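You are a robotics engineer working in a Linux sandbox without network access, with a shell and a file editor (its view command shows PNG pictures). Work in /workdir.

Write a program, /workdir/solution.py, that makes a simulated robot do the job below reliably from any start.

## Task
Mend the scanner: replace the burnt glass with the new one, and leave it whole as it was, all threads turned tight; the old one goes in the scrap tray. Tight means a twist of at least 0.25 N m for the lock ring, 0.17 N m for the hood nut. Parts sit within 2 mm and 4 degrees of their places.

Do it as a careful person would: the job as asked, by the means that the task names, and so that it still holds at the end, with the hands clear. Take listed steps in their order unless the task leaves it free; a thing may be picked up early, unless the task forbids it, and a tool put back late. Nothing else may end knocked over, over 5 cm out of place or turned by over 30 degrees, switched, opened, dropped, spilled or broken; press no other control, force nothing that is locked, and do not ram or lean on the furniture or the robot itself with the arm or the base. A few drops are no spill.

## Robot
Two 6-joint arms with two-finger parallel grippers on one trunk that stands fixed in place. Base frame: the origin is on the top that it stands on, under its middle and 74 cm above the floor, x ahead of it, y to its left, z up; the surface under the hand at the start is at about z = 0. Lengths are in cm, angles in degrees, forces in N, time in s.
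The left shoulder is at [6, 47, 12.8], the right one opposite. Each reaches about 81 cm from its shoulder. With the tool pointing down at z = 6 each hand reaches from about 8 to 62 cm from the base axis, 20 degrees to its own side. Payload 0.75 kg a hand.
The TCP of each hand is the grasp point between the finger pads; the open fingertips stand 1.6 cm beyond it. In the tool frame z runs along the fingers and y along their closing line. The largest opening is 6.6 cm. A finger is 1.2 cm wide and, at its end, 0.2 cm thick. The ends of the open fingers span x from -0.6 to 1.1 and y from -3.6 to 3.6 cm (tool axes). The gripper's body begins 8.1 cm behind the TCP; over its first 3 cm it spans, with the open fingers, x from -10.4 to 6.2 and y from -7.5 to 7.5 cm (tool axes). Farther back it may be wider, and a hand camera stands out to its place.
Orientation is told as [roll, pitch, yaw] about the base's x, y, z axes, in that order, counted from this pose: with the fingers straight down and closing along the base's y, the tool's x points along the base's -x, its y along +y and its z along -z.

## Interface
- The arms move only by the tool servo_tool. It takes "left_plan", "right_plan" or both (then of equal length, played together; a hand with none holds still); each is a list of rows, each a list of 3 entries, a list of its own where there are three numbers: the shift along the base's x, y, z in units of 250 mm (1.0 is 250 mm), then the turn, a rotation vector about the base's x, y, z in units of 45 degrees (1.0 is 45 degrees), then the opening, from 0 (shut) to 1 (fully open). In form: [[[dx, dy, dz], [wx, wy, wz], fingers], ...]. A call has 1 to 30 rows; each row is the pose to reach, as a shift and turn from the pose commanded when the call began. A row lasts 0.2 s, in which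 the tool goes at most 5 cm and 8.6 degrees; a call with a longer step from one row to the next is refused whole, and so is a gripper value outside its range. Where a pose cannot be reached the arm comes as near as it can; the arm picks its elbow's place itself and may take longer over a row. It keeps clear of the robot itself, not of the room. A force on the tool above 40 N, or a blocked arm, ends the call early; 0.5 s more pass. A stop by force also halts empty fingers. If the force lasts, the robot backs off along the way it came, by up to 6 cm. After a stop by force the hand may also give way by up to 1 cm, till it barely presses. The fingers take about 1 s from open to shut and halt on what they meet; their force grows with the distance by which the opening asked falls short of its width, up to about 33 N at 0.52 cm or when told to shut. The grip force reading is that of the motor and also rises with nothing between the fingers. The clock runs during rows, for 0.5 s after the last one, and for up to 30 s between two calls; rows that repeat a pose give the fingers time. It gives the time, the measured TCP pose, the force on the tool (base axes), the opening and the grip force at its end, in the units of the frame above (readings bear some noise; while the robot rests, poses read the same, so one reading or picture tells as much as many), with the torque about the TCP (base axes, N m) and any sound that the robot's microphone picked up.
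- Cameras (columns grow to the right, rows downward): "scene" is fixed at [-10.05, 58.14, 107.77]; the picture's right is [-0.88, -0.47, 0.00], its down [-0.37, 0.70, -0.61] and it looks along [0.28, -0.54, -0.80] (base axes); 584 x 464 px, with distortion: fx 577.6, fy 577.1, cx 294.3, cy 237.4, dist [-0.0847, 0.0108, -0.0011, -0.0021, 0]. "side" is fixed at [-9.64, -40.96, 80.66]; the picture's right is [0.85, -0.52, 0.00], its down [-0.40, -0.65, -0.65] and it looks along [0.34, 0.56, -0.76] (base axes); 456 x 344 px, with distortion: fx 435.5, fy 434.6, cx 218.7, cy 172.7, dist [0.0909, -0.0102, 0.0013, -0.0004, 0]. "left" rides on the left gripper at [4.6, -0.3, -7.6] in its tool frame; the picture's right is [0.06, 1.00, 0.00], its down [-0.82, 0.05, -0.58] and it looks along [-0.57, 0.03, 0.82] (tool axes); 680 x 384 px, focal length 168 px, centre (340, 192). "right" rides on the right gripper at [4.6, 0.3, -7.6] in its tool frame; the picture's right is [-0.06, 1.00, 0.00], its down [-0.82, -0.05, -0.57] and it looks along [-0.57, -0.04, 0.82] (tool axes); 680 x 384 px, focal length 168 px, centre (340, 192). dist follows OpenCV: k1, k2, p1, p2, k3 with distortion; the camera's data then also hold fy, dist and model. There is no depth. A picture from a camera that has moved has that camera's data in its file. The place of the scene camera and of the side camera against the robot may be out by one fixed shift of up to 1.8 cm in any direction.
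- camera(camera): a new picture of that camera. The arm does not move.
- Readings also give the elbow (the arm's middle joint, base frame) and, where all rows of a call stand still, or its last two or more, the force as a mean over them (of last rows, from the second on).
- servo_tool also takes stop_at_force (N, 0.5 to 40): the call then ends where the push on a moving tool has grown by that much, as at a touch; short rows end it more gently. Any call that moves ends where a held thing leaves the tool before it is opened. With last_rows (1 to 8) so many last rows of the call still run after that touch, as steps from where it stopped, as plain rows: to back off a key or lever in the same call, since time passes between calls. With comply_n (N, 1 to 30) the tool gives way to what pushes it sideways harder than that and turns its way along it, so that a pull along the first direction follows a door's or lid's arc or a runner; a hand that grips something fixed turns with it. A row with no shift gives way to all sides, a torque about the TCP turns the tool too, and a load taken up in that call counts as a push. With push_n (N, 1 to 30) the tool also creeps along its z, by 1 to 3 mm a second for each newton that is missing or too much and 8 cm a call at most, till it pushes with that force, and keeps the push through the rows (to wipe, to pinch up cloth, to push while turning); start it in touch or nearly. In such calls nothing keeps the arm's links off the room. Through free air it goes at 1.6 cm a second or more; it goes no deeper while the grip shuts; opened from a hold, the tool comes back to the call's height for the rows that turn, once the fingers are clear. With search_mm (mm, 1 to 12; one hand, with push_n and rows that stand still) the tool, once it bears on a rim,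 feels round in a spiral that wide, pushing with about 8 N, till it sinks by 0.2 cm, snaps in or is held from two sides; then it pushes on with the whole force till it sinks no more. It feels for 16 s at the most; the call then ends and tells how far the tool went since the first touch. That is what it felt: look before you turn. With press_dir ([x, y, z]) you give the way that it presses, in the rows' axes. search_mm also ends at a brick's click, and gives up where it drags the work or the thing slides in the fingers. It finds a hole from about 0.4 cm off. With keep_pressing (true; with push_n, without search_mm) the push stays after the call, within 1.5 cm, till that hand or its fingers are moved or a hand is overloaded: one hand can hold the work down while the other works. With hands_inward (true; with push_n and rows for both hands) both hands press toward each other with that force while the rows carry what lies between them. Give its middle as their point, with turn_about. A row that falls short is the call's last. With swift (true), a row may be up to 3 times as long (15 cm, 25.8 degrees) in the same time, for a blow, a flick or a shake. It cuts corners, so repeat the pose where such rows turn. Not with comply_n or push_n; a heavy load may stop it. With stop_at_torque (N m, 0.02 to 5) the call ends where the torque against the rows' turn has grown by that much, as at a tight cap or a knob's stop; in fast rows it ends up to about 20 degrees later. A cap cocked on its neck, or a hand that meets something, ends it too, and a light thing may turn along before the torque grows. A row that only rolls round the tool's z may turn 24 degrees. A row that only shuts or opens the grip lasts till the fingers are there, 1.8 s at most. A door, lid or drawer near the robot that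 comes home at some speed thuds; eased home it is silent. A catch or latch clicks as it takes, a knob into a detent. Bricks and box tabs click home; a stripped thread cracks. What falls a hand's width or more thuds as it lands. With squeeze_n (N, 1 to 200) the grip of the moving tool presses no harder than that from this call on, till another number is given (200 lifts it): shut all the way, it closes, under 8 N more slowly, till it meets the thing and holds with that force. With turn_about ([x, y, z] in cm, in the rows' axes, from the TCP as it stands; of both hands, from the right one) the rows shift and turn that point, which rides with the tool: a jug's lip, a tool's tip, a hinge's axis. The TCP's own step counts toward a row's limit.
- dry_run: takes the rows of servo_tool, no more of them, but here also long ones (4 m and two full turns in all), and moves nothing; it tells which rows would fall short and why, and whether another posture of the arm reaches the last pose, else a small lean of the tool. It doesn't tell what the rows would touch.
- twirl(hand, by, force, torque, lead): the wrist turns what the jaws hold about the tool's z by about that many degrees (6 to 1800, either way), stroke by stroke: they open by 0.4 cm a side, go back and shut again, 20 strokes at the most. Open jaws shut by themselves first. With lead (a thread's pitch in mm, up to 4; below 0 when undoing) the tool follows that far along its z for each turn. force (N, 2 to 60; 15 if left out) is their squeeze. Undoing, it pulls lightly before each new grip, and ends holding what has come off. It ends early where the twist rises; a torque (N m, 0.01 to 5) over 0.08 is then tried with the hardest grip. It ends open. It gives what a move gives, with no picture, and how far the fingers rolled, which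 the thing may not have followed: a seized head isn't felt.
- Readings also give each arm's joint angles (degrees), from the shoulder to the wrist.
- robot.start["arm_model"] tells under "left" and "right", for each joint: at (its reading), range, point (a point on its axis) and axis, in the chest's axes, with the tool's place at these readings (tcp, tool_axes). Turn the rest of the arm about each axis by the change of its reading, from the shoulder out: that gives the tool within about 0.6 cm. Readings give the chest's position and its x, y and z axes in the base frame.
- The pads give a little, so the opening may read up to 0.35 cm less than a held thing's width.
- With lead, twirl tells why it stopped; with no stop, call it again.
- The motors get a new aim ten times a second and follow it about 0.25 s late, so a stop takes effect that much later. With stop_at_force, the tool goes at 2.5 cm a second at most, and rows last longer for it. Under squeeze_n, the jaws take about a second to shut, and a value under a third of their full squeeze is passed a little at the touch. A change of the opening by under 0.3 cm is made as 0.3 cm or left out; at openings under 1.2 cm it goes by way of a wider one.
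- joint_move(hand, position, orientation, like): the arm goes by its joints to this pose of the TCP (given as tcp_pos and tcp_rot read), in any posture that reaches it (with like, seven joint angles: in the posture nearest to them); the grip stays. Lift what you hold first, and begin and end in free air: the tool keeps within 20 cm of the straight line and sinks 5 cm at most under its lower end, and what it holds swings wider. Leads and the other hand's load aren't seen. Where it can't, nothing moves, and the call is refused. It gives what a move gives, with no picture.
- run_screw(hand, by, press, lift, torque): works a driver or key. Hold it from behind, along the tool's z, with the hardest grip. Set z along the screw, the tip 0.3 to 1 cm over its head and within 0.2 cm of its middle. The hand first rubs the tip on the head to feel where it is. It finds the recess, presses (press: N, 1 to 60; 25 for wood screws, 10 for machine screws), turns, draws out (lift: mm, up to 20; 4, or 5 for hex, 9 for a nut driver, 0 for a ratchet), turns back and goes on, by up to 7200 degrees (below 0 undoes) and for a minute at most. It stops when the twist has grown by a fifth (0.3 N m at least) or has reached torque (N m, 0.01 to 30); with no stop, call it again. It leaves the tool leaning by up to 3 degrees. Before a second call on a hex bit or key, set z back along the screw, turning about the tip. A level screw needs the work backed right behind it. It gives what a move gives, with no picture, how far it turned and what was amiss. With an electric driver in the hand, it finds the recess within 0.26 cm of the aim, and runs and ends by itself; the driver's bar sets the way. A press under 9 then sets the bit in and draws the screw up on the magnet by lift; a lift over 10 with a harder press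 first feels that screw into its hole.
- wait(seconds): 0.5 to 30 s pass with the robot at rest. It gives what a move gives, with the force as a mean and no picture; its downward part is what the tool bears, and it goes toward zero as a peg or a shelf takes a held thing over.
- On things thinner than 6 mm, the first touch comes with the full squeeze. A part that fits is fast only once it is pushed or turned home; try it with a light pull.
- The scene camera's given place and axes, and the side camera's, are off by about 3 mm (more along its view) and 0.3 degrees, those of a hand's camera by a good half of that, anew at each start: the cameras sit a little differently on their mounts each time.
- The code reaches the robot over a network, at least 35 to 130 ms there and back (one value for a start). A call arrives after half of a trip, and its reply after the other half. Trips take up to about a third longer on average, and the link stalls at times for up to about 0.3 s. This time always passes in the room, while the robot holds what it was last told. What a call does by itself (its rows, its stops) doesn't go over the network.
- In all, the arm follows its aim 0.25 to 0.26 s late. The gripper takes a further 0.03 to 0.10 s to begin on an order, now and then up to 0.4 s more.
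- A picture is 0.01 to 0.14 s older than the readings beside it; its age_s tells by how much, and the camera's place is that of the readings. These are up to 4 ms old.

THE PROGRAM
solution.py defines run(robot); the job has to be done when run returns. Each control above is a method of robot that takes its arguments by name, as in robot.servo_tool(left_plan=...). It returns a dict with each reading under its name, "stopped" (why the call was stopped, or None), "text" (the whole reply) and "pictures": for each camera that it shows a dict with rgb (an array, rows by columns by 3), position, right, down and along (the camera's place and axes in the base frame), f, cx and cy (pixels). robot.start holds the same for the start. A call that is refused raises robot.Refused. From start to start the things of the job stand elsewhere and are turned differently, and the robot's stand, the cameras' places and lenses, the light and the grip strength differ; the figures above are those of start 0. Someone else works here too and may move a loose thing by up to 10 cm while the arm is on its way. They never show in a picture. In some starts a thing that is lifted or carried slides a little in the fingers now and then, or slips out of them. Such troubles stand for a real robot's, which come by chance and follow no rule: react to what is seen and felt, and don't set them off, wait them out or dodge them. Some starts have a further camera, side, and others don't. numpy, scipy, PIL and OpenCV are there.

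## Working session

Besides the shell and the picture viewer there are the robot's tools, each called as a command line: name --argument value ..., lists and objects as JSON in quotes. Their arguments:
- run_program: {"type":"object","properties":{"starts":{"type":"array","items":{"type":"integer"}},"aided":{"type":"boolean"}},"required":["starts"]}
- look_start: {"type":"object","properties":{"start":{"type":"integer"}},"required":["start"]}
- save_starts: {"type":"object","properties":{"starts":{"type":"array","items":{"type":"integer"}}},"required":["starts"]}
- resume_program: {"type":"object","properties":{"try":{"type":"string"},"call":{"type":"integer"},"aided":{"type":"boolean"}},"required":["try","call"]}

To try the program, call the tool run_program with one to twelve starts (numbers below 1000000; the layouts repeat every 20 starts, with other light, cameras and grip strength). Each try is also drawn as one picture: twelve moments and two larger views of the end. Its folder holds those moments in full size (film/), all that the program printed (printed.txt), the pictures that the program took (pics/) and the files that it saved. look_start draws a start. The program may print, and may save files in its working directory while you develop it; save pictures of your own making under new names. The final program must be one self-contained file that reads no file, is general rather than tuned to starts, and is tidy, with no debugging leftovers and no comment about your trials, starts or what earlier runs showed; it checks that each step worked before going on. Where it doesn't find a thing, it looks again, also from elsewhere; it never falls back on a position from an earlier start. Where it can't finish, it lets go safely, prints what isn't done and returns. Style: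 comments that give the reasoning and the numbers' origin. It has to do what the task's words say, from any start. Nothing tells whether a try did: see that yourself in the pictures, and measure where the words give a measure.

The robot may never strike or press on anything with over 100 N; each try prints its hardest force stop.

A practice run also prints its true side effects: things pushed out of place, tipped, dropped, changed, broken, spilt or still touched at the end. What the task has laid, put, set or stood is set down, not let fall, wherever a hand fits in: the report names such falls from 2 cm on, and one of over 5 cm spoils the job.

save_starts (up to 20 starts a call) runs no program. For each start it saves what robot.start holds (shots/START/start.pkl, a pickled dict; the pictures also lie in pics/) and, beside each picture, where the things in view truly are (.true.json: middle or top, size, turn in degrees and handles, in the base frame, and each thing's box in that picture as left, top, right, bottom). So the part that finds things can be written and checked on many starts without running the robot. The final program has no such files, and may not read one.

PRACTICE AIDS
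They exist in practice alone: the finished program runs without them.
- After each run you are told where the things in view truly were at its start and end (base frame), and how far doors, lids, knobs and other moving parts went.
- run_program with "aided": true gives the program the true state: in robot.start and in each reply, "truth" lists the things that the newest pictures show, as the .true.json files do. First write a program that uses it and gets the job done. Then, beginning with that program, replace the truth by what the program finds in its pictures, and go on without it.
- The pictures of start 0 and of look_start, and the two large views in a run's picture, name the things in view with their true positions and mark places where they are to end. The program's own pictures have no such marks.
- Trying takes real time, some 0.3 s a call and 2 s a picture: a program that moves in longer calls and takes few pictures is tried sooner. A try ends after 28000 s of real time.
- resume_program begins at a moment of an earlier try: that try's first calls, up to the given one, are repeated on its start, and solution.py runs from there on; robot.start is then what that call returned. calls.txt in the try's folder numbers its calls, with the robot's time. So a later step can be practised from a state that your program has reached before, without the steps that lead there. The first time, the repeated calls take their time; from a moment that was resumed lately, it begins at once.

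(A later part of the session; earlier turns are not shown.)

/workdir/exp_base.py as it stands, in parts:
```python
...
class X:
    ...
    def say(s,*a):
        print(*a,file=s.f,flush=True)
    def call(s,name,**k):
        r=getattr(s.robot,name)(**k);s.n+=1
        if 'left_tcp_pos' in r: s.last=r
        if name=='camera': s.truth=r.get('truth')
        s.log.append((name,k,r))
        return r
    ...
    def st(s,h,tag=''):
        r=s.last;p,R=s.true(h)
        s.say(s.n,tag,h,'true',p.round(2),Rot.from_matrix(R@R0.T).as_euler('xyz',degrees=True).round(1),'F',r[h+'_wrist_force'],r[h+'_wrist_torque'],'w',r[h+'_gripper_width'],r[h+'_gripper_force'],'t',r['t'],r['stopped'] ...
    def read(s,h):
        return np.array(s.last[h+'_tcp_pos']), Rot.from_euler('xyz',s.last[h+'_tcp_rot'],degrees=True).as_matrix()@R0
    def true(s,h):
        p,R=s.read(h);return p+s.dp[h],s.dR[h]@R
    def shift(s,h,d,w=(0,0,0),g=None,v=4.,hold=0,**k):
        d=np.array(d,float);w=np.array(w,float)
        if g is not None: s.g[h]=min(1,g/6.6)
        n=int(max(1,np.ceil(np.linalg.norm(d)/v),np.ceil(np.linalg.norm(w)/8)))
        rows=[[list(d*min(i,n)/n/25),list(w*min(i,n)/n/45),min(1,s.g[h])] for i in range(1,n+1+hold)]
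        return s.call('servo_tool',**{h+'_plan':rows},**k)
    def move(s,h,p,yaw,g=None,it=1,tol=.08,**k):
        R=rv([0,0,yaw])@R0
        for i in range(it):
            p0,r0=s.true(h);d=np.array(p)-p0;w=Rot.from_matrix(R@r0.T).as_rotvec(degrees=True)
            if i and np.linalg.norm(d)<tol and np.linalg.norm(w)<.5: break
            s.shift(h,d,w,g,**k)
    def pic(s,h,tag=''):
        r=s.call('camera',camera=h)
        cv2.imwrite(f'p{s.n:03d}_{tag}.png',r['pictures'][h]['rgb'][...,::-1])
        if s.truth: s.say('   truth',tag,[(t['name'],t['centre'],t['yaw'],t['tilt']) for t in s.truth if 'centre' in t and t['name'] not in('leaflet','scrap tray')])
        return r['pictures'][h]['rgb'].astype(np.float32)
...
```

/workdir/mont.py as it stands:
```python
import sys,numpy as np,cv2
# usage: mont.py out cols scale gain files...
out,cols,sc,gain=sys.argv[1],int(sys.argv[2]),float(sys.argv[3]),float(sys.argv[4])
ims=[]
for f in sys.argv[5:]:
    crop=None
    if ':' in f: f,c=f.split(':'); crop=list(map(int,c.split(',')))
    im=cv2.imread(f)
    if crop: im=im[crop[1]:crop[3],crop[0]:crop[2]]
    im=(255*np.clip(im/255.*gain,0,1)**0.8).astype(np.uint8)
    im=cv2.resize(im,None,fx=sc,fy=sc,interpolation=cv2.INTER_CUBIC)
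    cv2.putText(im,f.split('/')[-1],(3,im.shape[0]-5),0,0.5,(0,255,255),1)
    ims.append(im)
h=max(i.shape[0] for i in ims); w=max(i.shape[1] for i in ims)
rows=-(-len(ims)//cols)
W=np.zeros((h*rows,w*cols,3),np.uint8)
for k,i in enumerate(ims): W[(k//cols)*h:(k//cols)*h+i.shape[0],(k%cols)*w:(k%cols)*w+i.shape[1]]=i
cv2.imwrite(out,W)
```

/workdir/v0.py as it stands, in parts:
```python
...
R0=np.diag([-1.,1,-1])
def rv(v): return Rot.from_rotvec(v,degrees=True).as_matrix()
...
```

```bash
cd /workdir; R=runs/004_start0; cat $R/log.txt | grep -v '^right_\|^chest' | cut -c1-900; ls $R; python3 mont.py tmp/a.png 3 2.5 1.3 $(for f in $R/p*_above.png $R/p*_at.png $R/p*_tw.png; do echo $f:220,60,460,260; done | head -6)
```

```text
   truth fix [('new glass', [37.8, 1.2, 0.8], -105.0, 0), ('seal ring', [24.5, 5.0, 8.8], -90.0, 0), ('air hood', [24.5, 5.0, 9.4], -90.0, 0), ('lock ring', [24.5, 5.0, 8.3], -90.0, 0), ('hood nut', [24.5, 12.0, 8.0], -90.0, 0), ('hood nut', [24.5, -2.0, 8.0], -90.0, 0), ('burnt glass', [24.5, 5.0, 8.0], -90.0, 0)]
   fix [-0.36 -0.69 -0.29] [-1.7 -1.1  1.4]
   truth fix [('new glass', [37.8, 1.2, 0.8], -105.0, 0), ('seal ring', [24.5, 5.0, 8.8], -90.0, 0), ('air hood', [24.5, 5.0, 9.4], -90.0, 0), ('lock ring', [24.5, 5.0, 8.3], -90.0, 0), ('hood nut', [24.5, 12.0, 8.0], -90.0, 0), ('hood nut', [24.5, -2.0, 8.0], -90.0, 0), ('burnt glass', [24.5, 5.0, 8.0], -90.0, 0)]
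   fix [-0.39 -0.62 -0.24] [-1.5 -1.5  1.4]
11  left true [24.4  12.13 12.27] [ -0.    0.5 -45.2] F [0.5, 0.5, -0.4] [-0.04, -0.01, 0.0] w 3.81 0.1 t 11.8 None left joints allow a turn about the tool's z of: [190.0, -160.0]
   truth above [('new glass', [37.8, 1.2, 0.8], -105.0, 0), ('seal ring', [24.5, 5.0, 8.8], -90.0, 0), ('air hood', [24.5, 5.0, 9.4], -90.0, 0), ('lock ring', [24.5, 5.0, 8.3], -90.0, 0), ('hood nut', [24.5, 12.0, 8.0], -90.0, 0), ('hood nut', [24.5, -2.0, 8.0], -90.0, 0)]
18  left true [24.61 11.93  9.89] [ -0.1  -0.1 -44.9] F [0.1, 0.4, -1.0] [0.03, 0.03, -0.06] w 3.81 0.1 t 16.3 None left joints allow a turn about the tool's z of: [190.0, -160.0]
   truth at [('new glass', [37.8, 1.2, 0.8], -105.0, 0), ('seal ring', [24.5, 5.0, 8.8], -90.0, 0), ('air hood', [24.5, 5.0, 9.4], -90.0, 0), ('lock ring', [24.5, 5.0, 8.3], -90.0, 0), ('hood nut', [24.5, 12.0, 8.0], -90.0, 0), ('hood nut', [24.5, -2.0, 8.0], -90.0, 0)]
20 twirl left true [24.48 11.88  9.5 ] [  0.   -0.8 -46.5] F [-0.3, 1.2, 0.9] [-0.03, -0.01, 0.01] w 3.58 0.0 t 53.2 None fingers rolled: -360.0 | strokes: 4
t: 53.2
left_tcp_pos: [24.87, 12.5, 9.74]
left_tcp_rot: [0.0, 1.3, -47.9]
left_wrist_force: [-0.3, 1.2, 0.9]
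left_mean force: [-0.3, 0.19, -0.43]
left_wrist_torque: [-0.03, -0.01, 0.01]
left_gripper_width: 3.58
left_gripper_force: 0.0
left_joint angles: [61.2, 11.8, 0.0, 100.2, 0.3, 69.3, 13.2]
left_elbow: [11.79, 36.48, 41.01]
fingers rolled: -360.0
strokes: 4 dict_keys(['stopped', 'text', 't', 'left_tcp_pos', 'left_tcp_rot', 'left_wrist_force', 'left_mean force', 'left_wrist_torque', 'left_gripper_width', 'left_gripper_force', 'left_joint angles', 'left_elbow', 'right_tcp_pos', 'right_tcp_rot', 'right_wrist_force', 'right_mean force', 'right_wrist_torque', 'right_gripper_width', 'right_gripper_force', 'right_joint angles', 'right_elbow', 'chest position', 'chest axes', 'fingers rolled', 'strokes', 'truth', 'pictures'])
   truth tw [('new glass', [37.8, 1.2, 0.8], -105.0, 0), ('seal ring', [24.5, 5.0, 8.8], -90.0, 0), ('air hood', [24.5, 5.0, 9.4], -90.0, 0), ('lock ring', [24.5, 5.0, 8.3], -90.0, 0), ('hood nut', [24.5, 12.0, 8.1], -92.0, 0), ('hood nut', [24.5, -2.0, 8.0], -90.0, 0)]
22 twirl left true [24.5  11.83  9.6 ] [  0.   -0.7 -48.2] F [0.9, -1.3, 0.5] [0.03, 0.01, 0.03] w 3.58 0.1 t 89.4 None fingers rolled: -360.0 | strokes: 4
 
   truth tw [('new glass', [37.8, 1.2, 0.8], -105.0, 0), ('seal ring', [24.5, 5.0, 8.8], -90.0, 0), ('air hood', [24.5, 5.0, 9.4], -90.0, 0), ('lock ring', [24.5, 5.0, 8.3], -90.0, 0), ('hood nut', [24.5, 12.0, 8.2], -94.0, 0), ('hood nut', [24.5, -2.0, 8.0], -90.0, 0)]
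24 twirl left true [24.46 11.88  9.58] [ -0.2  -0.3 -50.3] F [0.3, -1.0, 0.6] [-0.03, 0.03, 0.01] w 3.57 0.0 t 126.2 None fingers rolled: -360.0 | strokes: 4
 
   truth tw [('new glass', [37.8, 1.2, 0.8], -105.0, 0), ('seal ring', [24.5, 5.0, 8.8], -90.0, 0), ('air hood', [24.5, 5.0, 9.4], -90.0, 0), ('lock ring', [24.5, 5.0, 8.3], -90.0, 0), ('hood nut', [24.5, 12.0, 8.3], -97.0, 0), ('hood nut', [24.5, -2.0, 8.0], -90.0, 0)]
26 twirl left true [24.46 11.91  9.66] [ -0.2  -0.2 -51.9] F [0.4, -1.4, 1.2] [0.05, 0.02, 0.02] w 3.55 0.0 t 162.2 None fingers rolled: -360.0 | strokes: 4
 
   truth tw [('new glass', [37.8, 1.2, 0.8], -105.0, 0), ('seal ring', [24.5, 5.0, 8.8], -90.0, 0), ('air hood', [24.5, 5.0, 9.4], -90.0, 0), ('lock ring', [24.5, 5.0, 8.3], -90.0, 0), ('hood nut', [24.5, 12.0, 8.4], -100.0, 0), ('hood nut', [24.5, -2.0, 8.0], -90.0, 0)]
28 twirl left true [24.53 11.83  9.84] [ -0.4   0.3 -54.5] F [0.0, -0.3, 0.3] [-0.04, -0.01, -0.01] w 3.55 0.1 t 198.3 None fingers rolled: -360.0 | strokes: 4
 
   truth tw [('new glass', [37.8, 1.2, 0.8], -105.0, 0), ('seal ring', [24.5, 5.0, 8.8], -90.0, 0), ('air hood', [24.5, 5.0, 9.4], -90.0, 0), ('lock ring', [24.5, 5.0, 8.3], -90.0, 0), ('hood nut', [24.5, 12.0, 8.5], -102.0, 0), ('hood nut', [24.5, -2.0, 8.0], -90.0, 0)]
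30 twirl left true [24.5  11.85  9.56] [ -0.8   0.1 -56.2] F [0.8, -1.7, 0.4] [0.04, 0.0, 0.01] w 3.55 0.1 t 234.4 None fingers rolled: -360.0 | strokes: 4
 
   truth tw [('new glass', [37.8, 1.2, 0.8], -105.0, 0), ('seal ring', [24.5, 5.0, 8.8], -90.0, 0), ('air hood', [24.5, 5.0, 9.4], -90.0, 0), ('lock ring', [24.5, 5.0, 8.3], -90.0, 0), ('hood nut', [24.5, 12.0, 8.6], -105.0, 0), ('hood nut', [24.5, -2.0, 8.0], -90.0, 0)]
calls.txt
film
film.png
log.pkl
log.txt
p004_fix.png
p007_fix.png
p012_above.png
p019_at.png
p021_tw.png
p023_tw.png
p025_tw.png
p027_tw.png
p029_tw.png
p031_tw.png
pics
printed.txt
solution.py
```

View /workdir/tmp/a.png

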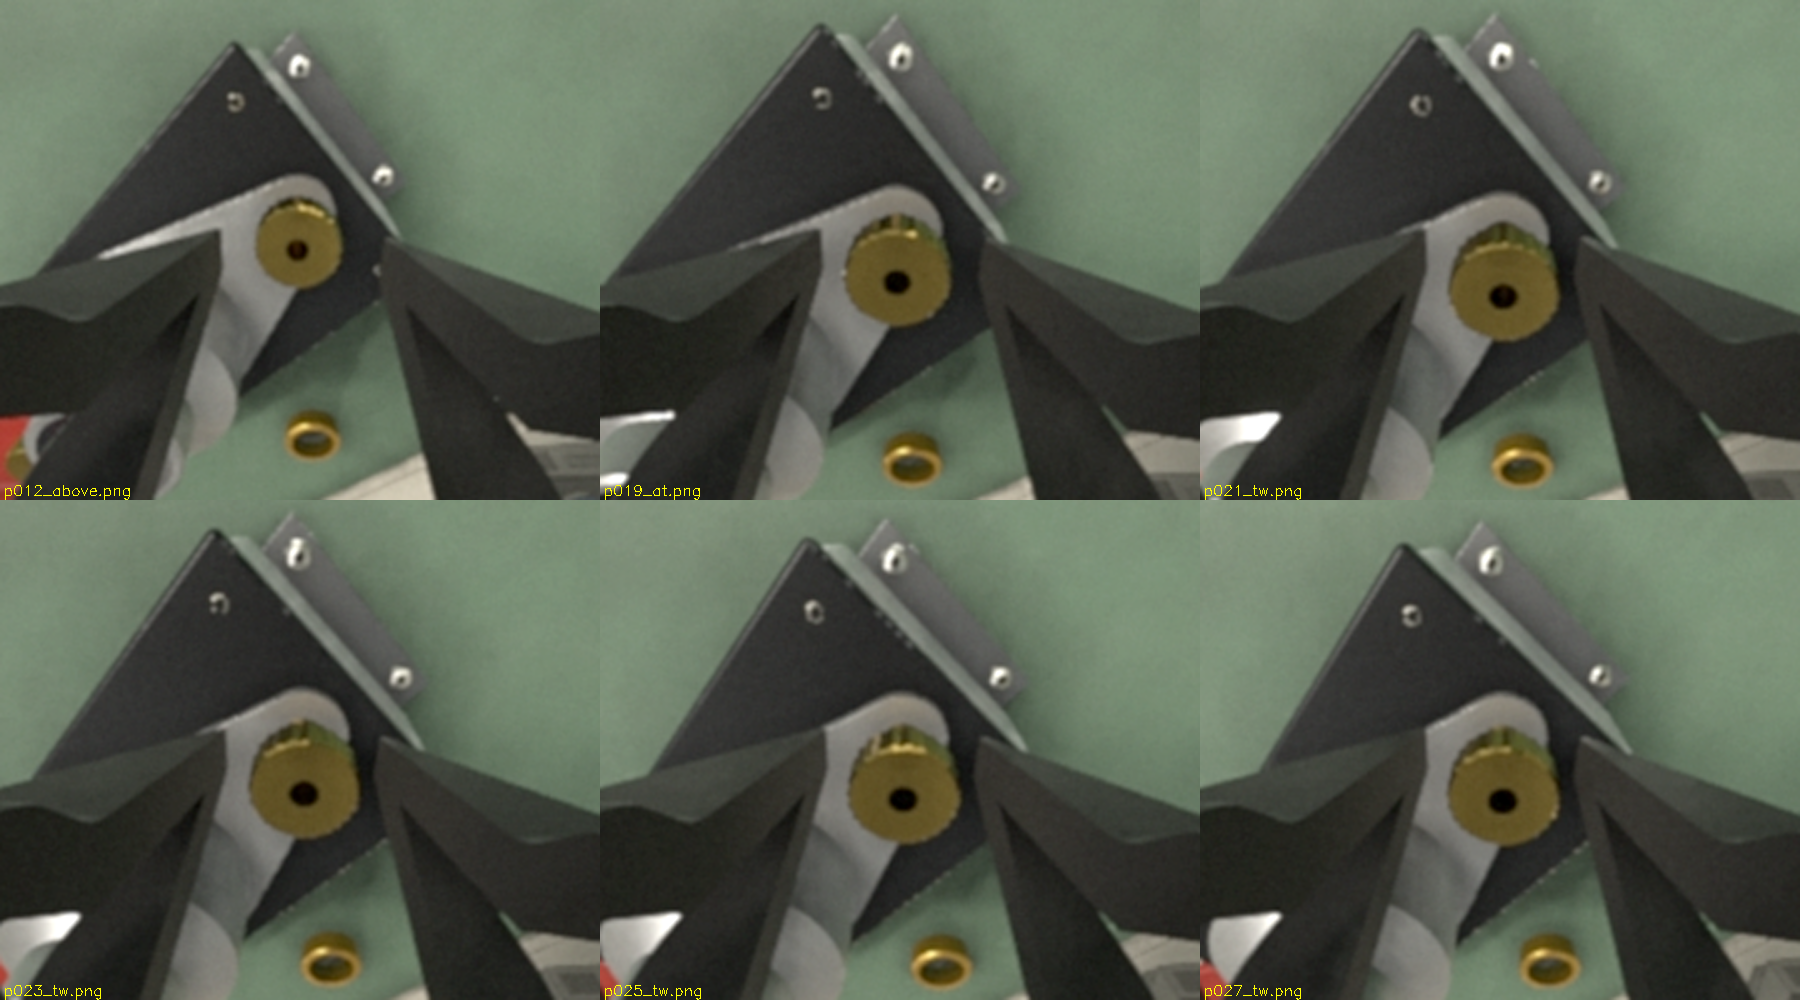

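```bash
cd /workdir; cat > e1.py <<'EOF'
def exp(x):
    c=np.array([24.5,5,0]);h='left'
    x.dp[h]=np.array([-0.39,-0.62,-0.24]);x.dR[h]=rv([-1.5,-1.5,1.4])
    for i in range(6):
        t=time.time()
        r=x.call('twirl',hand=h,by=-360,force=20,lead=-1.0);x.st(h,'twirl');x.say(time.time()-t);x.pic(h,'tw')
        if x.last[h+'_gripper_force']>5: break
    else: return
    x.g[h]=0
    x.shift(h,[0,0,3],v=1);x.st(h);x.pic(h,'up')
    x.move(h,c+[0,7,14],-90,it=3);x.st(h);x.pic(h,'up')
    x.move(h,c+[0,7,14],0,it=3);x.st(h);x.pic(h,'up')
    x.move(h,c+[-4,7,14],0,it=3);x.st(h);x.pic(h,'up');x.pic('right','r');x.pic('side','side')
EOF
cat v0.py exp_base.py e1.py > solution.py
```

```text
(no output)
```

resume_program --try "runs/004_start0" --call 30 --aided true

```text
start 0: the program ran to its end; ended at 283 s after 12 calls; force stops 0; side effects: none; picture: runs/005_start0/film.png
truly, at the start (base frame, cm): new glass middle [37.8, 1.2, 0.8], turned -105.0 degrees; seal ring middle [24.5, 5.0, 8.8], turned -90.0 degrees; air hood middle [24.5, 5.0, 9.4], turned -90.0 degrees; lock ring middle [24.5, 5.0, 8.3], turned -90.0 degrees; hood nut middle [24.5, 12.0, 8.0], turned -90.0 degrees; hood nut middle [24.5, -2.0, 8.0], turned -90.0 degrees; burnt glass middle [24.5, 5.0, 8.0], turned -90.0 degrees; scrap tray top [23.7, -16.5, 0.4], turned -131.0 degrees; scrap tray middle [23.7, -16.5, 1.3], turned -131.0 degrees; leaflet middle [54.2, -3.1, 13.3], turned -93.0 degrees
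truly, at the end (base frame, cm): new glass middle [37.8, 1.2, 0.8], turned -105.0 degrees; air hood middle [24.5, 5.0, 9.4], turned -90.0 degrees; lock ring middle [24.5, 5.0, 8.3], turned -90.0 degrees; hood nut middle [30.7, 20.4, 1.4], turned -155.0 degrees; hood nut middle [24.5, -2.0, 8.0], turned -90.0 degrees; scrap tray top [23.7, -16.5, 0.4], turned -131.0 degrees; scrap tray middle [23.7, -16.5, 1.3], turned -131.0 degrees; leaflet middle [54.2, -3.1, 13.3], turned -93.0 degrees
```

```bash
cd /workdir; R=$(ls -d runs/* | tail -1); cat $R/log.txt | sed "s/('new glass[^)]*), //; s/('seal ring[^)]*), //; s/('air hood[^)]*), //; s/('lock ring[^)]*), //" | cut -c1-400; ls $R
```

```text
1 twirl left true [24.47 11.89  9.92] [ -0.9   0.1 -86.7] F [-0.2, 0.8, 0.3] [0.04, -0.03, -0.02] w 0.0 0.1 t 272.6 the grip shut on nothing fingers rolled: -330.0 | strokes: 3 | stopped: the grip shut on nothing
28.25427556037903
   truth tw [('hood nut', [30.7, 20.4, 1.4], -155.0, 180), ('hood nut', [24.5, -2.0, 8.0], -90.0, 0)]
3 twirl left true [24.47 11.89  9.91] [ -0.9   0.1 -86.7] F [0.3, 0.1, -0.2] [0.02, 0.01, -0.01] w 0.0 0.0 t 274.7 the jaws are shut, and hold nothing fingers rolled: 0.0 | strokes: 0 | stopped: the jaws are shut, and hold nothing
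1.0584197044372559
   truth tw [('hood nut', [30.7, 20.4, 1.4], -155.0, 180), ('hood nut', [24.5, -2.0, 8.0], -90.0, 0)]
5 twirl left true [24.46 11.89  9.9 ] [ -0.9   0.1 -86.7] F [0.1, 0.7, 0.6] [0.03, 0.01, -0.02] w 0.0 0.0 t 276.8 the jaws are shut, and hold nothing fingers rolled: 0.0 | strokes: 0 | stopped: the jaws are shut, and hold nothing
1.1651251316070557
   truth tw [('hood nut', [30.7, 20.4, 1.4], -155.0, 180), ('hood nut', [24.5, -2.0, 8.0], -90.0, 0)]
7 twirl left true [24.46 11.89  9.88] [ -0.9   0.1 -86.7] F [-0.2, 1.1, 0.4] [0.0, 0.0, -0.04] w 0.0 0.1 t 278.9 the jaws are shut, and hold nothing fingers rolled: 0.0 | strokes: 0 | stopped: the jaws are shut, and hold nothing
1.4943280220031738
   truth tw [('hood nut', [30.7, 20.4, 1.4], -155.0, 180), ('hood nut', [24.5, -2.0, 8.0], -90.0, 0)]
9 twirl left true [24.46 11.89  9.87] [ -0.9   0.1 -86.7] F [0.0, -0.5, 0.3] [0.01, 0.03, 0.0] w 0.0 0.1 t 281.0 the jaws are shut, and hold nothing fingers rolled: 0.0 | strokes: 0 | stopped: the jaws are shut, and hold nothing
1.0230646133422852
   truth tw [('hood nut', [30.7, 20.4, 1.4], -155.0, 180), ('hood nut', [24.5, -2.0, 8.0], -90.0, 0)]
11 twirl left true [24.46 11.88  9.88] [ -0.9   0.1 -86.7] F [-0.3, -0.5, 0.1] [0.04, -0.02, -0.01] w 0.0 0.0 t 283.1 the jaws are shut, and hold nothing fingers rolled: 0.0 | strokes: 0 | stopped: the jaws are shut, and hold nothing
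0.8813962936401367
   truth tw [('hood nut', [30.7, 20.4, 1.4], -155.0, 180), ('hood nut', [24.5, -2.0, 8.0], -90.0, 0)]
calls.txt
film
film.png
log.pkl
log.txt
p002_tw.png
p004_tw.png
p006_tw.png
p008_tw.png
p010_tw.png
p012_tw.png
pics
printed.txt
solution.py
```

```bash
cd /workdir; cat >> exp_base.py <<'EOF'
def roll(x,h,deg,dz=0,g=None,step=24,pre=None,hold=0,**k):
    """turn by deg about the upward tool axis"""
    ax=-x.read(h)[1][:,2];n=int(np.ceil(abs(deg)/(step-.1)));rows=[]
    if g is not None:
        x.g[h]=g/6.6;rows.append([[0,0,0],[0,0,0],x.g[h]])
    rows+=[[list(ax*dz*min(i,n)/n/25),list(ax*deg*min(i,n)/n/45),x.g[h]] for i in range(1,n+1+hold)]
    return x.call('servo_tool',**{h+'_plan':rows},**k)
EOF
cat > e1.py <<'EOF'
def exp(x):
    c=np.array([24.5,5,0]);h='left'
    x.dp[h]=np.array([-0.39,-0.62,-0.24]);x.dR[h]=rv([-1.5,-1.5,1.4]);x.g[h]=3.8/6.6
    roll(x,h,-170);x.st(h,'back');x.pic('right','r')
    x.shift(h,[0,0,0],g=0);x.st(h,'shut')
    for i in range(8):
        roll(x,h,3);x.st(h,'3deg')
    x.pic(h,'b')
    d=296
    for i in range(10):
        t=time.time()
        roll(x,h,d,dz=.1*d/360,g=0);x.st(h,'turn');d=320
        z=x.true(h)[0][2]
        x.shift(h,[0,0,1.5]);x.st(h,'pull')
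        if x.true(h)[0][2]>z+.6: break
        x.shift(h,[0,0,-1.5]);x.st(h,'down')
        roll(x,h,-d,g=3.6);x.st(h,'back');x.say(time.time()-t);x.pic(h,'tw')
    else: return
    x.pic(h,'up')
    x.shift(h,[0,0,3],v=1);x.st(h);x.pic(h,'up')
    x.move(h,c+[0,7,14],0,it=3);x.st(h);x.pic(h,'up')
    x.move(h,c+[0,7,14],-90,it=3);x.st(h);x.pic(h,'up')
    x.move(h,c+[0,7,12],-90,it=3);x.st(h);x.pic(h,'up')
    x.move(h,c+[-4,7,14],0,it=3);x.st(h);x.pic(h,'up');x.pic('right','r');x.pic('side','side')
EOF
cat v0.py exp_base.py e1.py > solution.py; cat > lg.sh <<'EOF'
R=${1:-$(ls -d runs/* | tail -1)}; cat $R/log.txt | sed "s/('new glass[^)]*), //; s/('seal ring[^)]*), //; s/('air hood[^)]*), //; s/('lock ring[^)]*), //; s/left joints allow a turn about the tool's z of//; s/ left true//" | cut -c1-300; ls $R | grep '^p[0-9]' | tr '\n' ' '
EOF
```

```text
(no output)
```

resume_program --try "runs/004_start0" --call 18 --aided true

```text
start 0: the program ran to its end; ended at 107 s after 65 calls; force stops 0; side effects: ln nut0 is still touched; picture: runs/006_start0/film.png
truly, at the start (base frame, cm): new glass middle [37.8, 1.2, 0.8], turned -105.0 degrees; seal ring middle [24.5, 5.0, 8.8], turned -90.0 degrees; air hood middle [24.5, 5.0, 9.4], turned -90.0 degrees; lock ring middle [24.5, 5.0, 8.3], turned -90.0 degrees; hood nut middle [24.5, 12.0, 8.0], turned -90.0 degrees; hood nut middle [24.5, -2.0, 8.0], turned -90.0 degrees; burnt glass middle [24.5, 5.0, 8.0], turned -90.0 degrees; scrap tray top [23.7, -16.5, 0.4], turned -131.0 degrees; scrap tray middle [23.7, -16.5, 1.3], turned -131.0 degrees; leaflet middle [54.2, -3.1, 13.3], turned -93.0 degrees
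truly, at the end (base frame, cm): new glass middle [37.8, 1.2, 0.8], turned -105.0 degrees; air hood middle [24.5, 5.0, 9.4], turned -90.0 degrees; lock ring middle [24.5, 5.0, 8.3], turned -90.0 degrees; hood nut middle [21.0, 11.9, 12.9], turned -106.0 degrees; hood nut middle [24.5, -2.0, 8.0], turned -90.0 degrees; scrap tray top [23.7, -16.5, 0.4], turned -131.0 degrees; scrap tray middle [23.7, -16.5, 1.3], turned -131.0 degrees; leaflet middle [54.2, -3.1, 13.3], turned -93.0 degrees
```

```bash
cd /workdir; sh lg.sh
```

```text
1 back [24.33 11.93  9.97] [ -0.5  -2.6 145.8] F [-2.3, 3.0, -0.9] [0.02, 0.0, 0.06] w 3.81 0.0 t 18.5 None : [20.0, -330.0]
   truth r [('hood nut', [24.5, 12.0, 8.0], -90.0, 0), ('hood nut', [24.5, -2.0, 8.0], -90.0, 0), ('burnt glass', [24.5, 5.0, 8.0], -90.0, 0)]
3 shut [24.42 11.92  9.98] [ -0.5  -2.6 145.3] F [-1.5, 2.9, 0.2] [0.1, -0.08, 0.01] w 2.24 32.8 t 19.5 None : [20.0, -330.0]
4 3deg [24.42 11.91  9.99] [ -0.7  -2.6 147.6] F [-1.8, 3.2, -0.9] [-0.3, 0.11, -0.08] w 2.24 33.4 t 20.2 None : [20.0, -320.0]
5 3deg [24.41 11.91  9.98] [ -0.9  -2.6 150.5] F [-1.6, 3.3, 0.6] [-0.19, 0.21, -0.09] w 2.24 33.0 t 21.0 None : [20.0, -320.0]
6 3deg [24.41 11.91  9.98] [ -0.9  -2.6 153.7] F [-1.5, 2.1, 1.2] [-0.19, 0.21, -0.02] w 2.24 33.0 t 21.7 None : [20.0, -320.0]
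7 3deg [24.41 11.9   9.98] [ -1.1  -2.5 156.8] F [-1.3, 3.1, 1.8] [-0.2, 0.2, -0.04] w 2.24 32.6 t 22.4 None : [30.0, -310.0]
8 3deg [24.41 11.9   9.98] [ -1.3  -2.5 159.8] F [-1.9, 4.2, -0.1] [-0.31, 0.19, -0.05] w 2.24 33.1 t 23.3 None : [30.0, -310.0]
9 3deg [24.41 11.89  9.98] [ -1.4  -2.3 162.7] F [-0.8, 1.5, 2.7] [-0.3, 0.26, -0.08] w 2.26 33.3 t 24.0 None : [30.0, -310.0]
10 3deg [24.41 11.89  9.99] [ -1.5  -2.3 165.8] F [-1.0, 2.5, 0.2] [-0.45, 0.12, -0.05] w 2.26 32.9 t 24.8 None : [40.0, -310.0]
11 3deg [24.41 11.88  9.99] [ -2.  -2. 169.] F [-0.8, 3.2, 0.7] [-0.55, 0.17, -0.06] w 2.26 33.1 t 25.5 None : [40.0, -300.0]
   truth b [('hood nut', [24.5, 12.0, 8.0], -66.0, 0), ('hood nut', [24.5, -2.0, 8.0], -90.0, 0)]
13 turn [24.53 11.87 10.13] [  2.4  -3.4 104.8] F [-1.4, 3.0, 6.5] [0.18, 0.08, -0.09] w 2.26 32.8 t 29.1 None : [330.0, -10.0]
14 pull [24.54 11.87 10.13] [  2.3  -3.4 104.9] F [1.9, -6.4, -20.0] [-0.17, -0.25, -0.03] w 2.26 33.0 t 29.8 None : [330.0, -10.0]
15 down [24.53 11.88 10.12] [  2.1  -2.9 104.9] F [0.8, -1.6, 4.0] [0.15, 0.02, -0.04] w 2.26 32.9 t 30.6 None : [330.0, -10.0]
16 back [24.67 11.61  9.59] [ -1.6  -3.6 146. ] F [2.3, -2.1, -0.8] [0.03, 0.0, 0.05] w 3.55 0.2 t 35.1 None : [20.0, -330.0]
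9.144124746322632
   truth tw [('hood nut', [24.5, 12.0, 8.1], -130.0, 0), ('hood nut', [24.5, -2.0, 8.0], -90.0, 0)]
18 turn [24.61 11.52  9.74] [  2.8  -3.9 104. ] F [3.9, -5.5, -1.7] [-0.04, 0.16, -0.03] w 2.24 32.9 t 39.1 None : [330.0, -10.0]
19 pull [24.62 11.52  9.74] [  2.8  -3.8 104.5] F [3.6, -10.8, -30.4] [-0.37, -0.25, -0.09] w 2.22 32.9 t 39.9 None : [330.0, -10.0]
20 down [24.61 11.52  9.74] [  2.7  -3.8 104.5] F [2.9, -4.8, -1.7] [0.05, 0.14, -0.06] w 2.22 32.5 t 40.6 None : [330.0, -10.0]
21 back [24.75 11.59  9.74] [ -1.7  -4.7 146.1] F [2.3, -2.0, -0.2] [0.04, 0.0, 0.04] w 3.63 0.1 t 45.2 None : [20.0, -330.0]
9.722154378890991
   truth tw [('hood nut', [24.5, 12.0, 8.2], -171.0, 0), ('hood nut', [24.5, -2.0, 8.0], -90.0, 0)]
23 turn [24.62 11.38  9.88] [  3.2  -4.4 104. ] F [4.4, -5.4, 0.0] [-0.08, 0.11, -0.09] w 2.21 32.8 t 49.0 None : [330.0, -10.0]
24 pull [24.64 11.38  9.89] [  3.1  -4.5 104.4] F [4.8, -10.1, -28.1] [-0.39, -0.35, -0.08] w 2.21 32.6 t 49.7 None : [330.0, -10.0]
25 down [24.63 11.38  9.88] [  3.1  -4.4 104.4] F [3.7, -7.2, -0.3] [0.12, -0.04, -0.06] w 2.21 32.3 t 50.5 None : [330.0, -10.0]
26 back [24.72 11.59  9.85] [ -1.8  -5.5 146.2] F [1.9, -2.4, 0.5] [0.06, 0.01, -0.01] w 3.6 0.2 t 54.6 None : [20.0, -330.0]
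7.625449180603027
   truth tw [('hood nut', [24.5, 12.0, 8.3], 150.0, 0), ('hood nut', [24.5, -2.0, 8.0], -90.0, 0)]
28 turn [24.59 11.55  9.96] [  3.7  -5.2 103.8] F [0.3, -3.9, 0.9] [-0.01, 0.14, -0.05] w 2.27 33.0 t 58.6 None : [330.0, -10.0]
29 pull [24.6  11.57  9.98] [  3.5  -5.2 104.4] F [3.9, -9.8, -25.4] [-0.2, -0.36, -0.04] w 2.27 33.0 t 59.4 None : [330.0, -10.0]
30 down [24.59 11.57  9.99] [  3.5  -5.2 104.4] F [2.9, -3.5, 1.1] [0.11, 0.0, 0.01] w 2.26 32.4 t 60.1 None : [330.0, -10.0]
31 back [24.72 11.56  9.96] [ -1.9  -6.4 146.1] F [1.7, -3.1, 0.0] [0.04, -0.01, 0.02] w 3.55 0.1 t 64.7 None : [10.0, -330.0]
7.89565896987915
   truth tw [('hood nut', [24.5, 12.0, 8.4], 117.0, 0), ('hood nut', [24.5, -2.0, 8.0], -90.0, 0)]
33 turn [24.6  11.52 10.01] [  4.1  -5.8 104.2] F [2.6, -3.2, -0.3] [-0.02, 0.23, -0.08] w 2.26 33.1 t 68.6 None : [330.0, -10.0]
34 pull [24.62 11.52 10.02] [  4.   -6.1 104.6] F [2.9, -7.9, -30.8] [-0.36, -0.35, -0.07] w 2.26 33.1 t 69.3 None : [330.0, -10.0]
35 down [24.61 11.52 10.01] [  4.   -6.  104.6] F [0.9, -4.9, 0.3] [0.17, 0.02, 0.03] w 2.26 33.2 t 70.1 None : [330.0, -10.0]
36 back [24.69 11.57 10.  ] [ -2.2  -7.1 146. ] F [2.2, -2.6, -0.8] [0.03, -0.02, 0.03] w 3.55 0.1 t 74.6 None : [10.0, -330.0]
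7.11716365814209
   truth tw [('hood nut', [24.5, 12.0, 8.4], 76.0, 0), ('hood nut', [24.5, -2.0, 8.0], -90.0, 0)]
38 turn [24.64 11.48 10.1 ] [  4.3  -6.5 103.8] F [4.3, -4.5, 0.1] [-0.03, 0.2, -0.04] w 2.26 33.0 t 78.6 None : [330.0, -10.0]
39 pull [24.65 11.49 10.11] [  4.2  -6.5 104.3] F [4.2, -9.8, -29.7] [-0.39, -0.28, -0.04] w 2.24 33.1 t 79.4 None : [330.0, -10.0]
40 down [24.64 11.48 10.1 ] [  4.2  -6.5 104.3] F [2.8, -4.7, -2.4] [0.03, 0.02, -0.02] w 2.26 32.7 t 80.1 None : [330.0, -10.0]
41 back [24.9  11.59 10.13] [ -2.3  -7.9 146.1] F [1.5, -3.1, 0.1] [-0.01, 0.01, 0.03] w 3.65 0.0 t 84.7 None : [10.0, -330.0]
7.850771188735962
   truth tw [('hood nut', [24.5, 12.0, 8.5], 38.0, 0), ('hood nut', [24.5, -2.0, 8.0], -90.0, 0)]
43 turn [24.57 11.1  10.14] [  4.8  -6.7 103.8] F [3.7, -7.6, -0.7] [-0.07, -0.02, -0.04] w 2.22 33.0 t 88.5 None : [330.0, -10.0]
44 pull [24.35 11.83 11.19] [  5.   -8.3 104.2] F [-0.1, 0.3, -2.5] [-0.09, 0.04, -0.02] w 2.22 33.1 t 89.3 None : [330.0, -10.0]
   truth up [('hood nut', [24.2, 12.6, 9.8], -2.0, 5), ('hood nut', [24.5, -2.0, 8.0], -90.0, 0), ('burnt glass', [24.5, 5.0, 8.0], -90.0, 0)]
46  [24.48 11.7  14.22] [  5.   -8.3 104.4] F [0.4, -0.7, -2.3] [-0.02, 0.01, -0.05] w 2.22 33.2 t 90.5 None : [330.0, -10.0]
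   truth up [('hood nut', [24.3, 12.5, 12.8], -2.0, 5), ('hood nut', [24.5, -2.0, 8.0], -90.0, 0), ('burnt glass', [24.5, 5.0, 8.0], -90.0, 0)]
50  [24.54 12.08 14.05] [-0.1 -0.  -0.1] F [1.4, -2.3, -0.9] [-0.07, 0.02, -0.04] w 2.22 33.3 t 95.5 None : [230.0, -110.0]
   truth up [('hood nut', [25.1, 12.0, 12.6], -106.0, 10), ('hood nut', [24.5, -2.0, 8.0], -90.0, 0), ('burnt glass', [24.5, 5.0, 8.0], -90.0, 0)]
54  [24.32 11.98 14.13] [  0.1  -0.1 -90.9] F [-1.7, 2.1, -1.2] [0.05, 0.01, 0.01] w 2.22 33.2 t 100.1 None : [140.0, -200.0]
   truth up [('hood nut', [24.3, 11.5, 12.7], 163.0, 9), ('hood nut', [24.5, -2.0, 8.0], -90.0, 0)]
58  [24.6  12.04 11.88] [ -0.2  -0.1 -89.5] F [0.3, 0.5, 0.5] [0.0, -0.04, -0.01] w 2.22 32.9 t 102.3 None : [140.0, -200.0]
   truth up [('hood nut', [24.6, 11.6, 10.5], 164.0, 10), ('hood nut', [24.5, -2.0, 8.0], -90.0, 0)]
62  [20.49 12.01 14.31] [-0.1 -0.4  0.1] F [-0.4, 2.4, -1.2] [0.02, 0.02, -0.01] w 2.21 33.1 t 106.8 None : [240.0, -110.0]
   truth up [('hood nut', [21.0, 11.9, 12.9], -106.0, 9), ('hood nut', [24.5, -2.0, 8.0], -90.0, 0)]
   truth r [('hood nut', [21.0, 11.9, 12.9], -106.0, 9), ('hood nut', [24.5, -2.0, 8.0], -90.0, 0)]
   truth side [('hood nut', [21.0, 11.9, 12.9], -106.0, 9), ('hood nut', [24.5, -2.0, 8.0], -90.0, 0)]
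p002_r.png p012_b.png p017_tw.png p022_tw.png p027_tw.png p032_tw.png p037_tw.png p042_tw.png p045_up.png p047_up.png p051_up.png p055_up.png p059_up.png p063_up.png p064_r.png p065_side.png 
```

```bash
cd /workdir; R=runs/006_start0; python3 mont.py tmp/a.png 3 2.5 1.3 $R/p047_up.png:220,40,460,240 $R/p051_up.png:180,40,420,240 $R/p055_up.png:220,60,460,260 $R/p059_up.png:220,60,460,260 $R/p063_up.png:180,60,420,260 $R/p065_side.png:100,50,340,250
```

```text
(no output)
```

View /workdir/tmp/a.png

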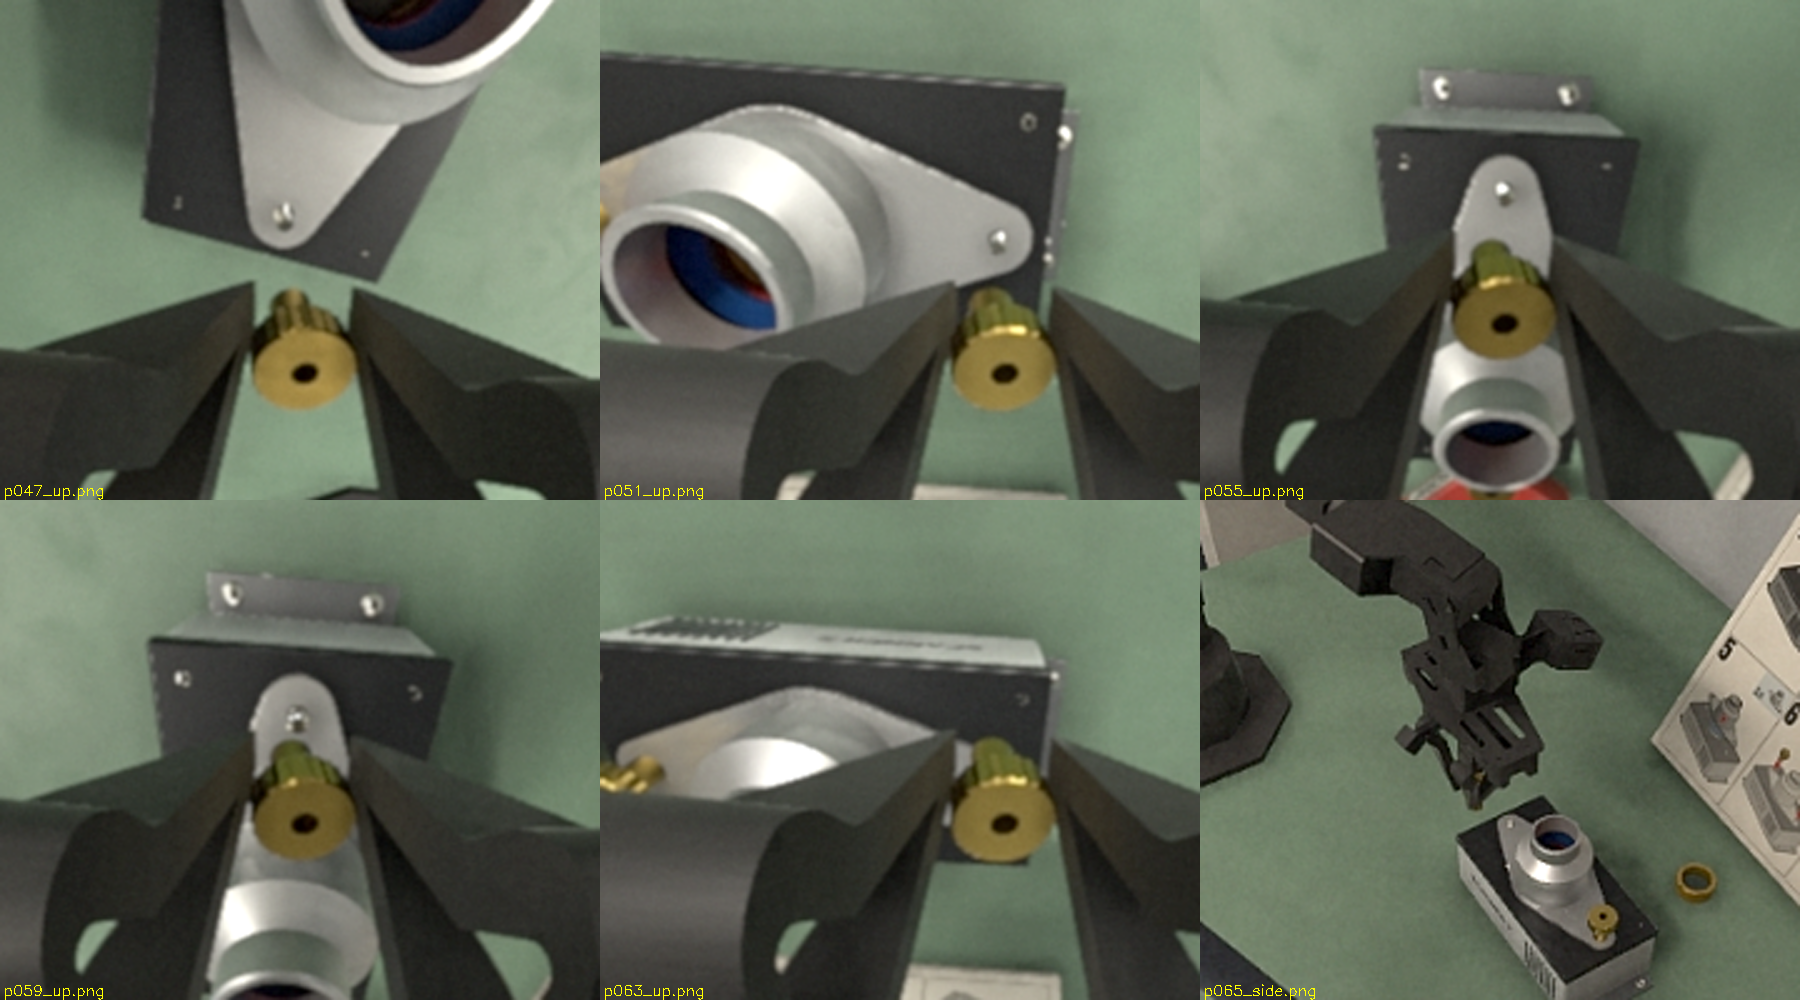

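```bash
cd /workdir; cat > e1.py <<'EOF'
def exp(x):
    th={t['name']:t for t in x.last['truth']};c=np.array(th['air hood']['centre']);c[2]=0
    rng=np.random.default_rng(1);rec=[]
    for h,o,ys in(('left','right',-1),('right','left',1)):
        x.move(o,[25,35*ys,22],0)
        p=c+[0,0,19];R=R0.copy()
        x.call('joint_move',hand=h,position=list(p),orientation=[0,0,0]);x.st(h,'jm')
        rec.append((h,p.copy(),R.copy(),x.last,None))
        def to(p2,R2,pic):
            nonlocal p,R
            x.shift(h,p2-p,Rot.from_matrix(R2@R.T).as_rotvec(degrees=True),hold=1 if pic else 0);p,R=p2,R2
            rec.append((h,p.copy(),R.copy(),x.last,x.call('camera',camera=h)['pictures'][h] if pic else None))
        for k in range(50):
            a=[.15,.4,1][k%3]
            to(c+[0,0,19]+rng.normal(size=3)*a,rv(rng.normal(size=3)*a*2)@R0,k%3==2)
        for k in range(16):
            to(c+[0,0,19]+rng.uniform(-1,1,3)*[3,7,2],rv([0,0,rng.uniform(-120,60)*-ys])@rv(rng.normal(size=3)*4)@R0,True)
        to(c+[0,0,22],R0,False)
    pickle.dump((x.robot.start['arm_model'],c,rec),open('rec.pkl','wb'))
    x.log=[]
EOF
cat v0.py exp_base.py e1.py > solution.py
```

```text
(no output)
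```

run_program --starts '[4,8,15]' --aided true

```text
start 4: the program ran to its end; ended at 178 s after 202 calls; force stops 0; side effects: none; picture: runs/007_start4/film.png
truly, at the start (base frame, cm): new glass middle [31.6, 24.2, 0.8], turned -156.0 degrees; seal ring middle [24.5, 0.0, 8.8], turned -90.0 degrees; air hood middle [24.5, 0.0, 9.4], turned -90.0 degrees; lock ring middle [24.5, 0.0, 8.3], turned -90.0 degrees; hood nut middle [24.5, 7.0, 8.0], turned -90.0 degrees; hood nut middle [24.5, -7.0, 8.0], turned -90.0 degrees; burnt glass middle [24.5, 0.0, 8.0], turned -90.0 degrees; scrap tray top [44.7, -24.7, 0.4], turned -120.0 degrees; scrap tray middle [44.7, -24.7, 1.3], turned -120.0 degrees; leaflet middle [49.4, 9.5, 13.3], turned -100.0 degrees
truly, at the end (base frame, cm): new glass middle [31.6, 24.2, 0.8], turned -156.0 degrees; seal ring middle [24.5, 0.0, 8.8], turned -90.0 degrees; air hood middle [24.5, 0.0, 9.4], turned -90.0 degrees; lock ring middle [24.5, 0.0, 8.3], turned -90.0 degrees; hood nut middle [24.5, 7.0, 8.0], turned -90.0 degrees; hood nut middle [24.5, -7.0, 8.0], turned -90.0 degrees; burnt glass middle [24.5, 0.0, 8.0], turned -90.0 degrees; scrap tray top [44.7, -24.7, 0.4], turned -120.0 degrees; leaflet middle [49.4, 9.5, 13.3], turned -100.0 degrees; scrap tray middle [44.7, -24.7, 1.3], turned -120.0 degrees

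start 8: the program ran to its end; ended at 177 s after 202 calls; force stops 0; side effects: none; picture: runs/007_start8/film.png
truly, at the start (base frame, cm): new glass middle [21.2, 16.2, 0.8], turned 74.0 degrees; seal ring middle [19.5, 0.0, 8.8], turned -90.0 degrees; air hood middle [19.5, 0.0, 9.4], turned -90.0 degrees; lock ring middle [19.5, 0.0, 8.3], turned -90.0 degrees; hood nut middle [19.5, 7.0, 8.0], turned -90.0 degrees; hood nut middle [19.5, -7.0, 8.0], turned -90.0 degrees; burnt glass middle [19.5, 0.0, 8.0], turned -90.0 degrees; scrap tray top [19.9, -31.1, 0.4], turned -78.0 degrees; leaflet middle [45.0, 1.1, 13.3], turned -81.0 degrees; scrap tray middle [19.9, -31.1, 1.3], turned -78.0 degrees
truly, at the end (base frame, cm): new glass middle [21.2, 16.2, 0.8], turned 74.0 degrees; seal ring middle [19.5, 0.0, 8.8], turned -90.0 degrees; air hood middle [19.5, 0.0, 9.4], turned -90.0 degrees; lock ring middle [19.5, 0.0, 8.3], turned -90.0 degrees; hood nut middle [19.5, 7.0, 8.0], turned -90.0 degrees; hood nut middle [19.5, -7.0, 8.0], turned -90.0 degrees; burnt glass middle [19.5, 0.0, 8.0], turned -90.0 degrees; scrap tray top [19.9, -31.1, 0.4], turned -78.0 degrees; leaflet middle [45.0, 1.1, 13.3], turned -81.0 degrees; scrap tray middle [19.9, -31.1, 1.3], turned -78.0 degrees

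start 15: the program ran to its end; ended at 174 s after 202 calls; force stops 0; side effects: none; picture: runs/007_start15/film.png
truly, at the start (base frame, cm): new glass middle [13.9, 1.8, 0.8], turned -151.0 degrees; seal ring middle [24.5, 0.0, 8.8], turned -90.0 degrees; air hood middle [24.5, 0.0, 9.4], turned -90.0 degrees; lock ring middle [24.5, 0.0, 8.3], turned -90.0 degrees; hood nut middle [24.5, 7.0, 8.0], turned -90.0 degrees; hood nut middle [24.5, -7.0, 8.0], turned -90.0 degrees; burnt glass middle [24.5, 0.0, 8.0], turned -90.0 degrees; scrap tray top [27.9, -19.0, 0.4], turned -93.0 degrees; scrap tray middle [27.9, -19.0, 1.3], turned -93.0 degrees; leaflet middle [55.1, 4.2, 13.3], turned -91.0 degrees
truly, at the end (base frame, cm): new glass middle [13.9, 1.8, 0.8], turned -151.0 degrees; seal ring middle [24.5, 0.0, 8.8], turned -90.0 degrees; air hood middle [24.5, 0.0, 9.4], turned -90.0 degrees; lock ring middle [24.5, 0.0, 8.3], turned -90.0 degrees; hood nut middle [24.5, 7.0, 8.0], turned -90.0 degrees; hood nut middle [24.5, -7.0, 8.0], turned -90.0 degrees; burnt glass middle [24.5, 0.0, 8.0], turned -90.0 degrees; scrap tray top [27.9, -19.0, 0.4], turned -93.0 degrees; scrap tray middle [27.9, -19.0, 1.3], turned -93.0 degrees; leaflet middle [55.1, 4.2, 13.3], turned -91.0 degrees
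```

```bash
cd /workdir; sh lg.sh
```

```text
2 jm [19.3   0.   18.59] [ 0.5  0.2 -0.7] F [0.6, -1.5, 1.0] [0.0, 0.03, -0.01] w 6.59 0.0 t 2.8 None 
103 jm right true [19.53 -0.34 18.01] [-1.1  0.4  0.1] F [-1.4, -5.5, -1.5] [0.02, 0.0, 0.03] w 6.59 0.1 t 89.7 None 
```

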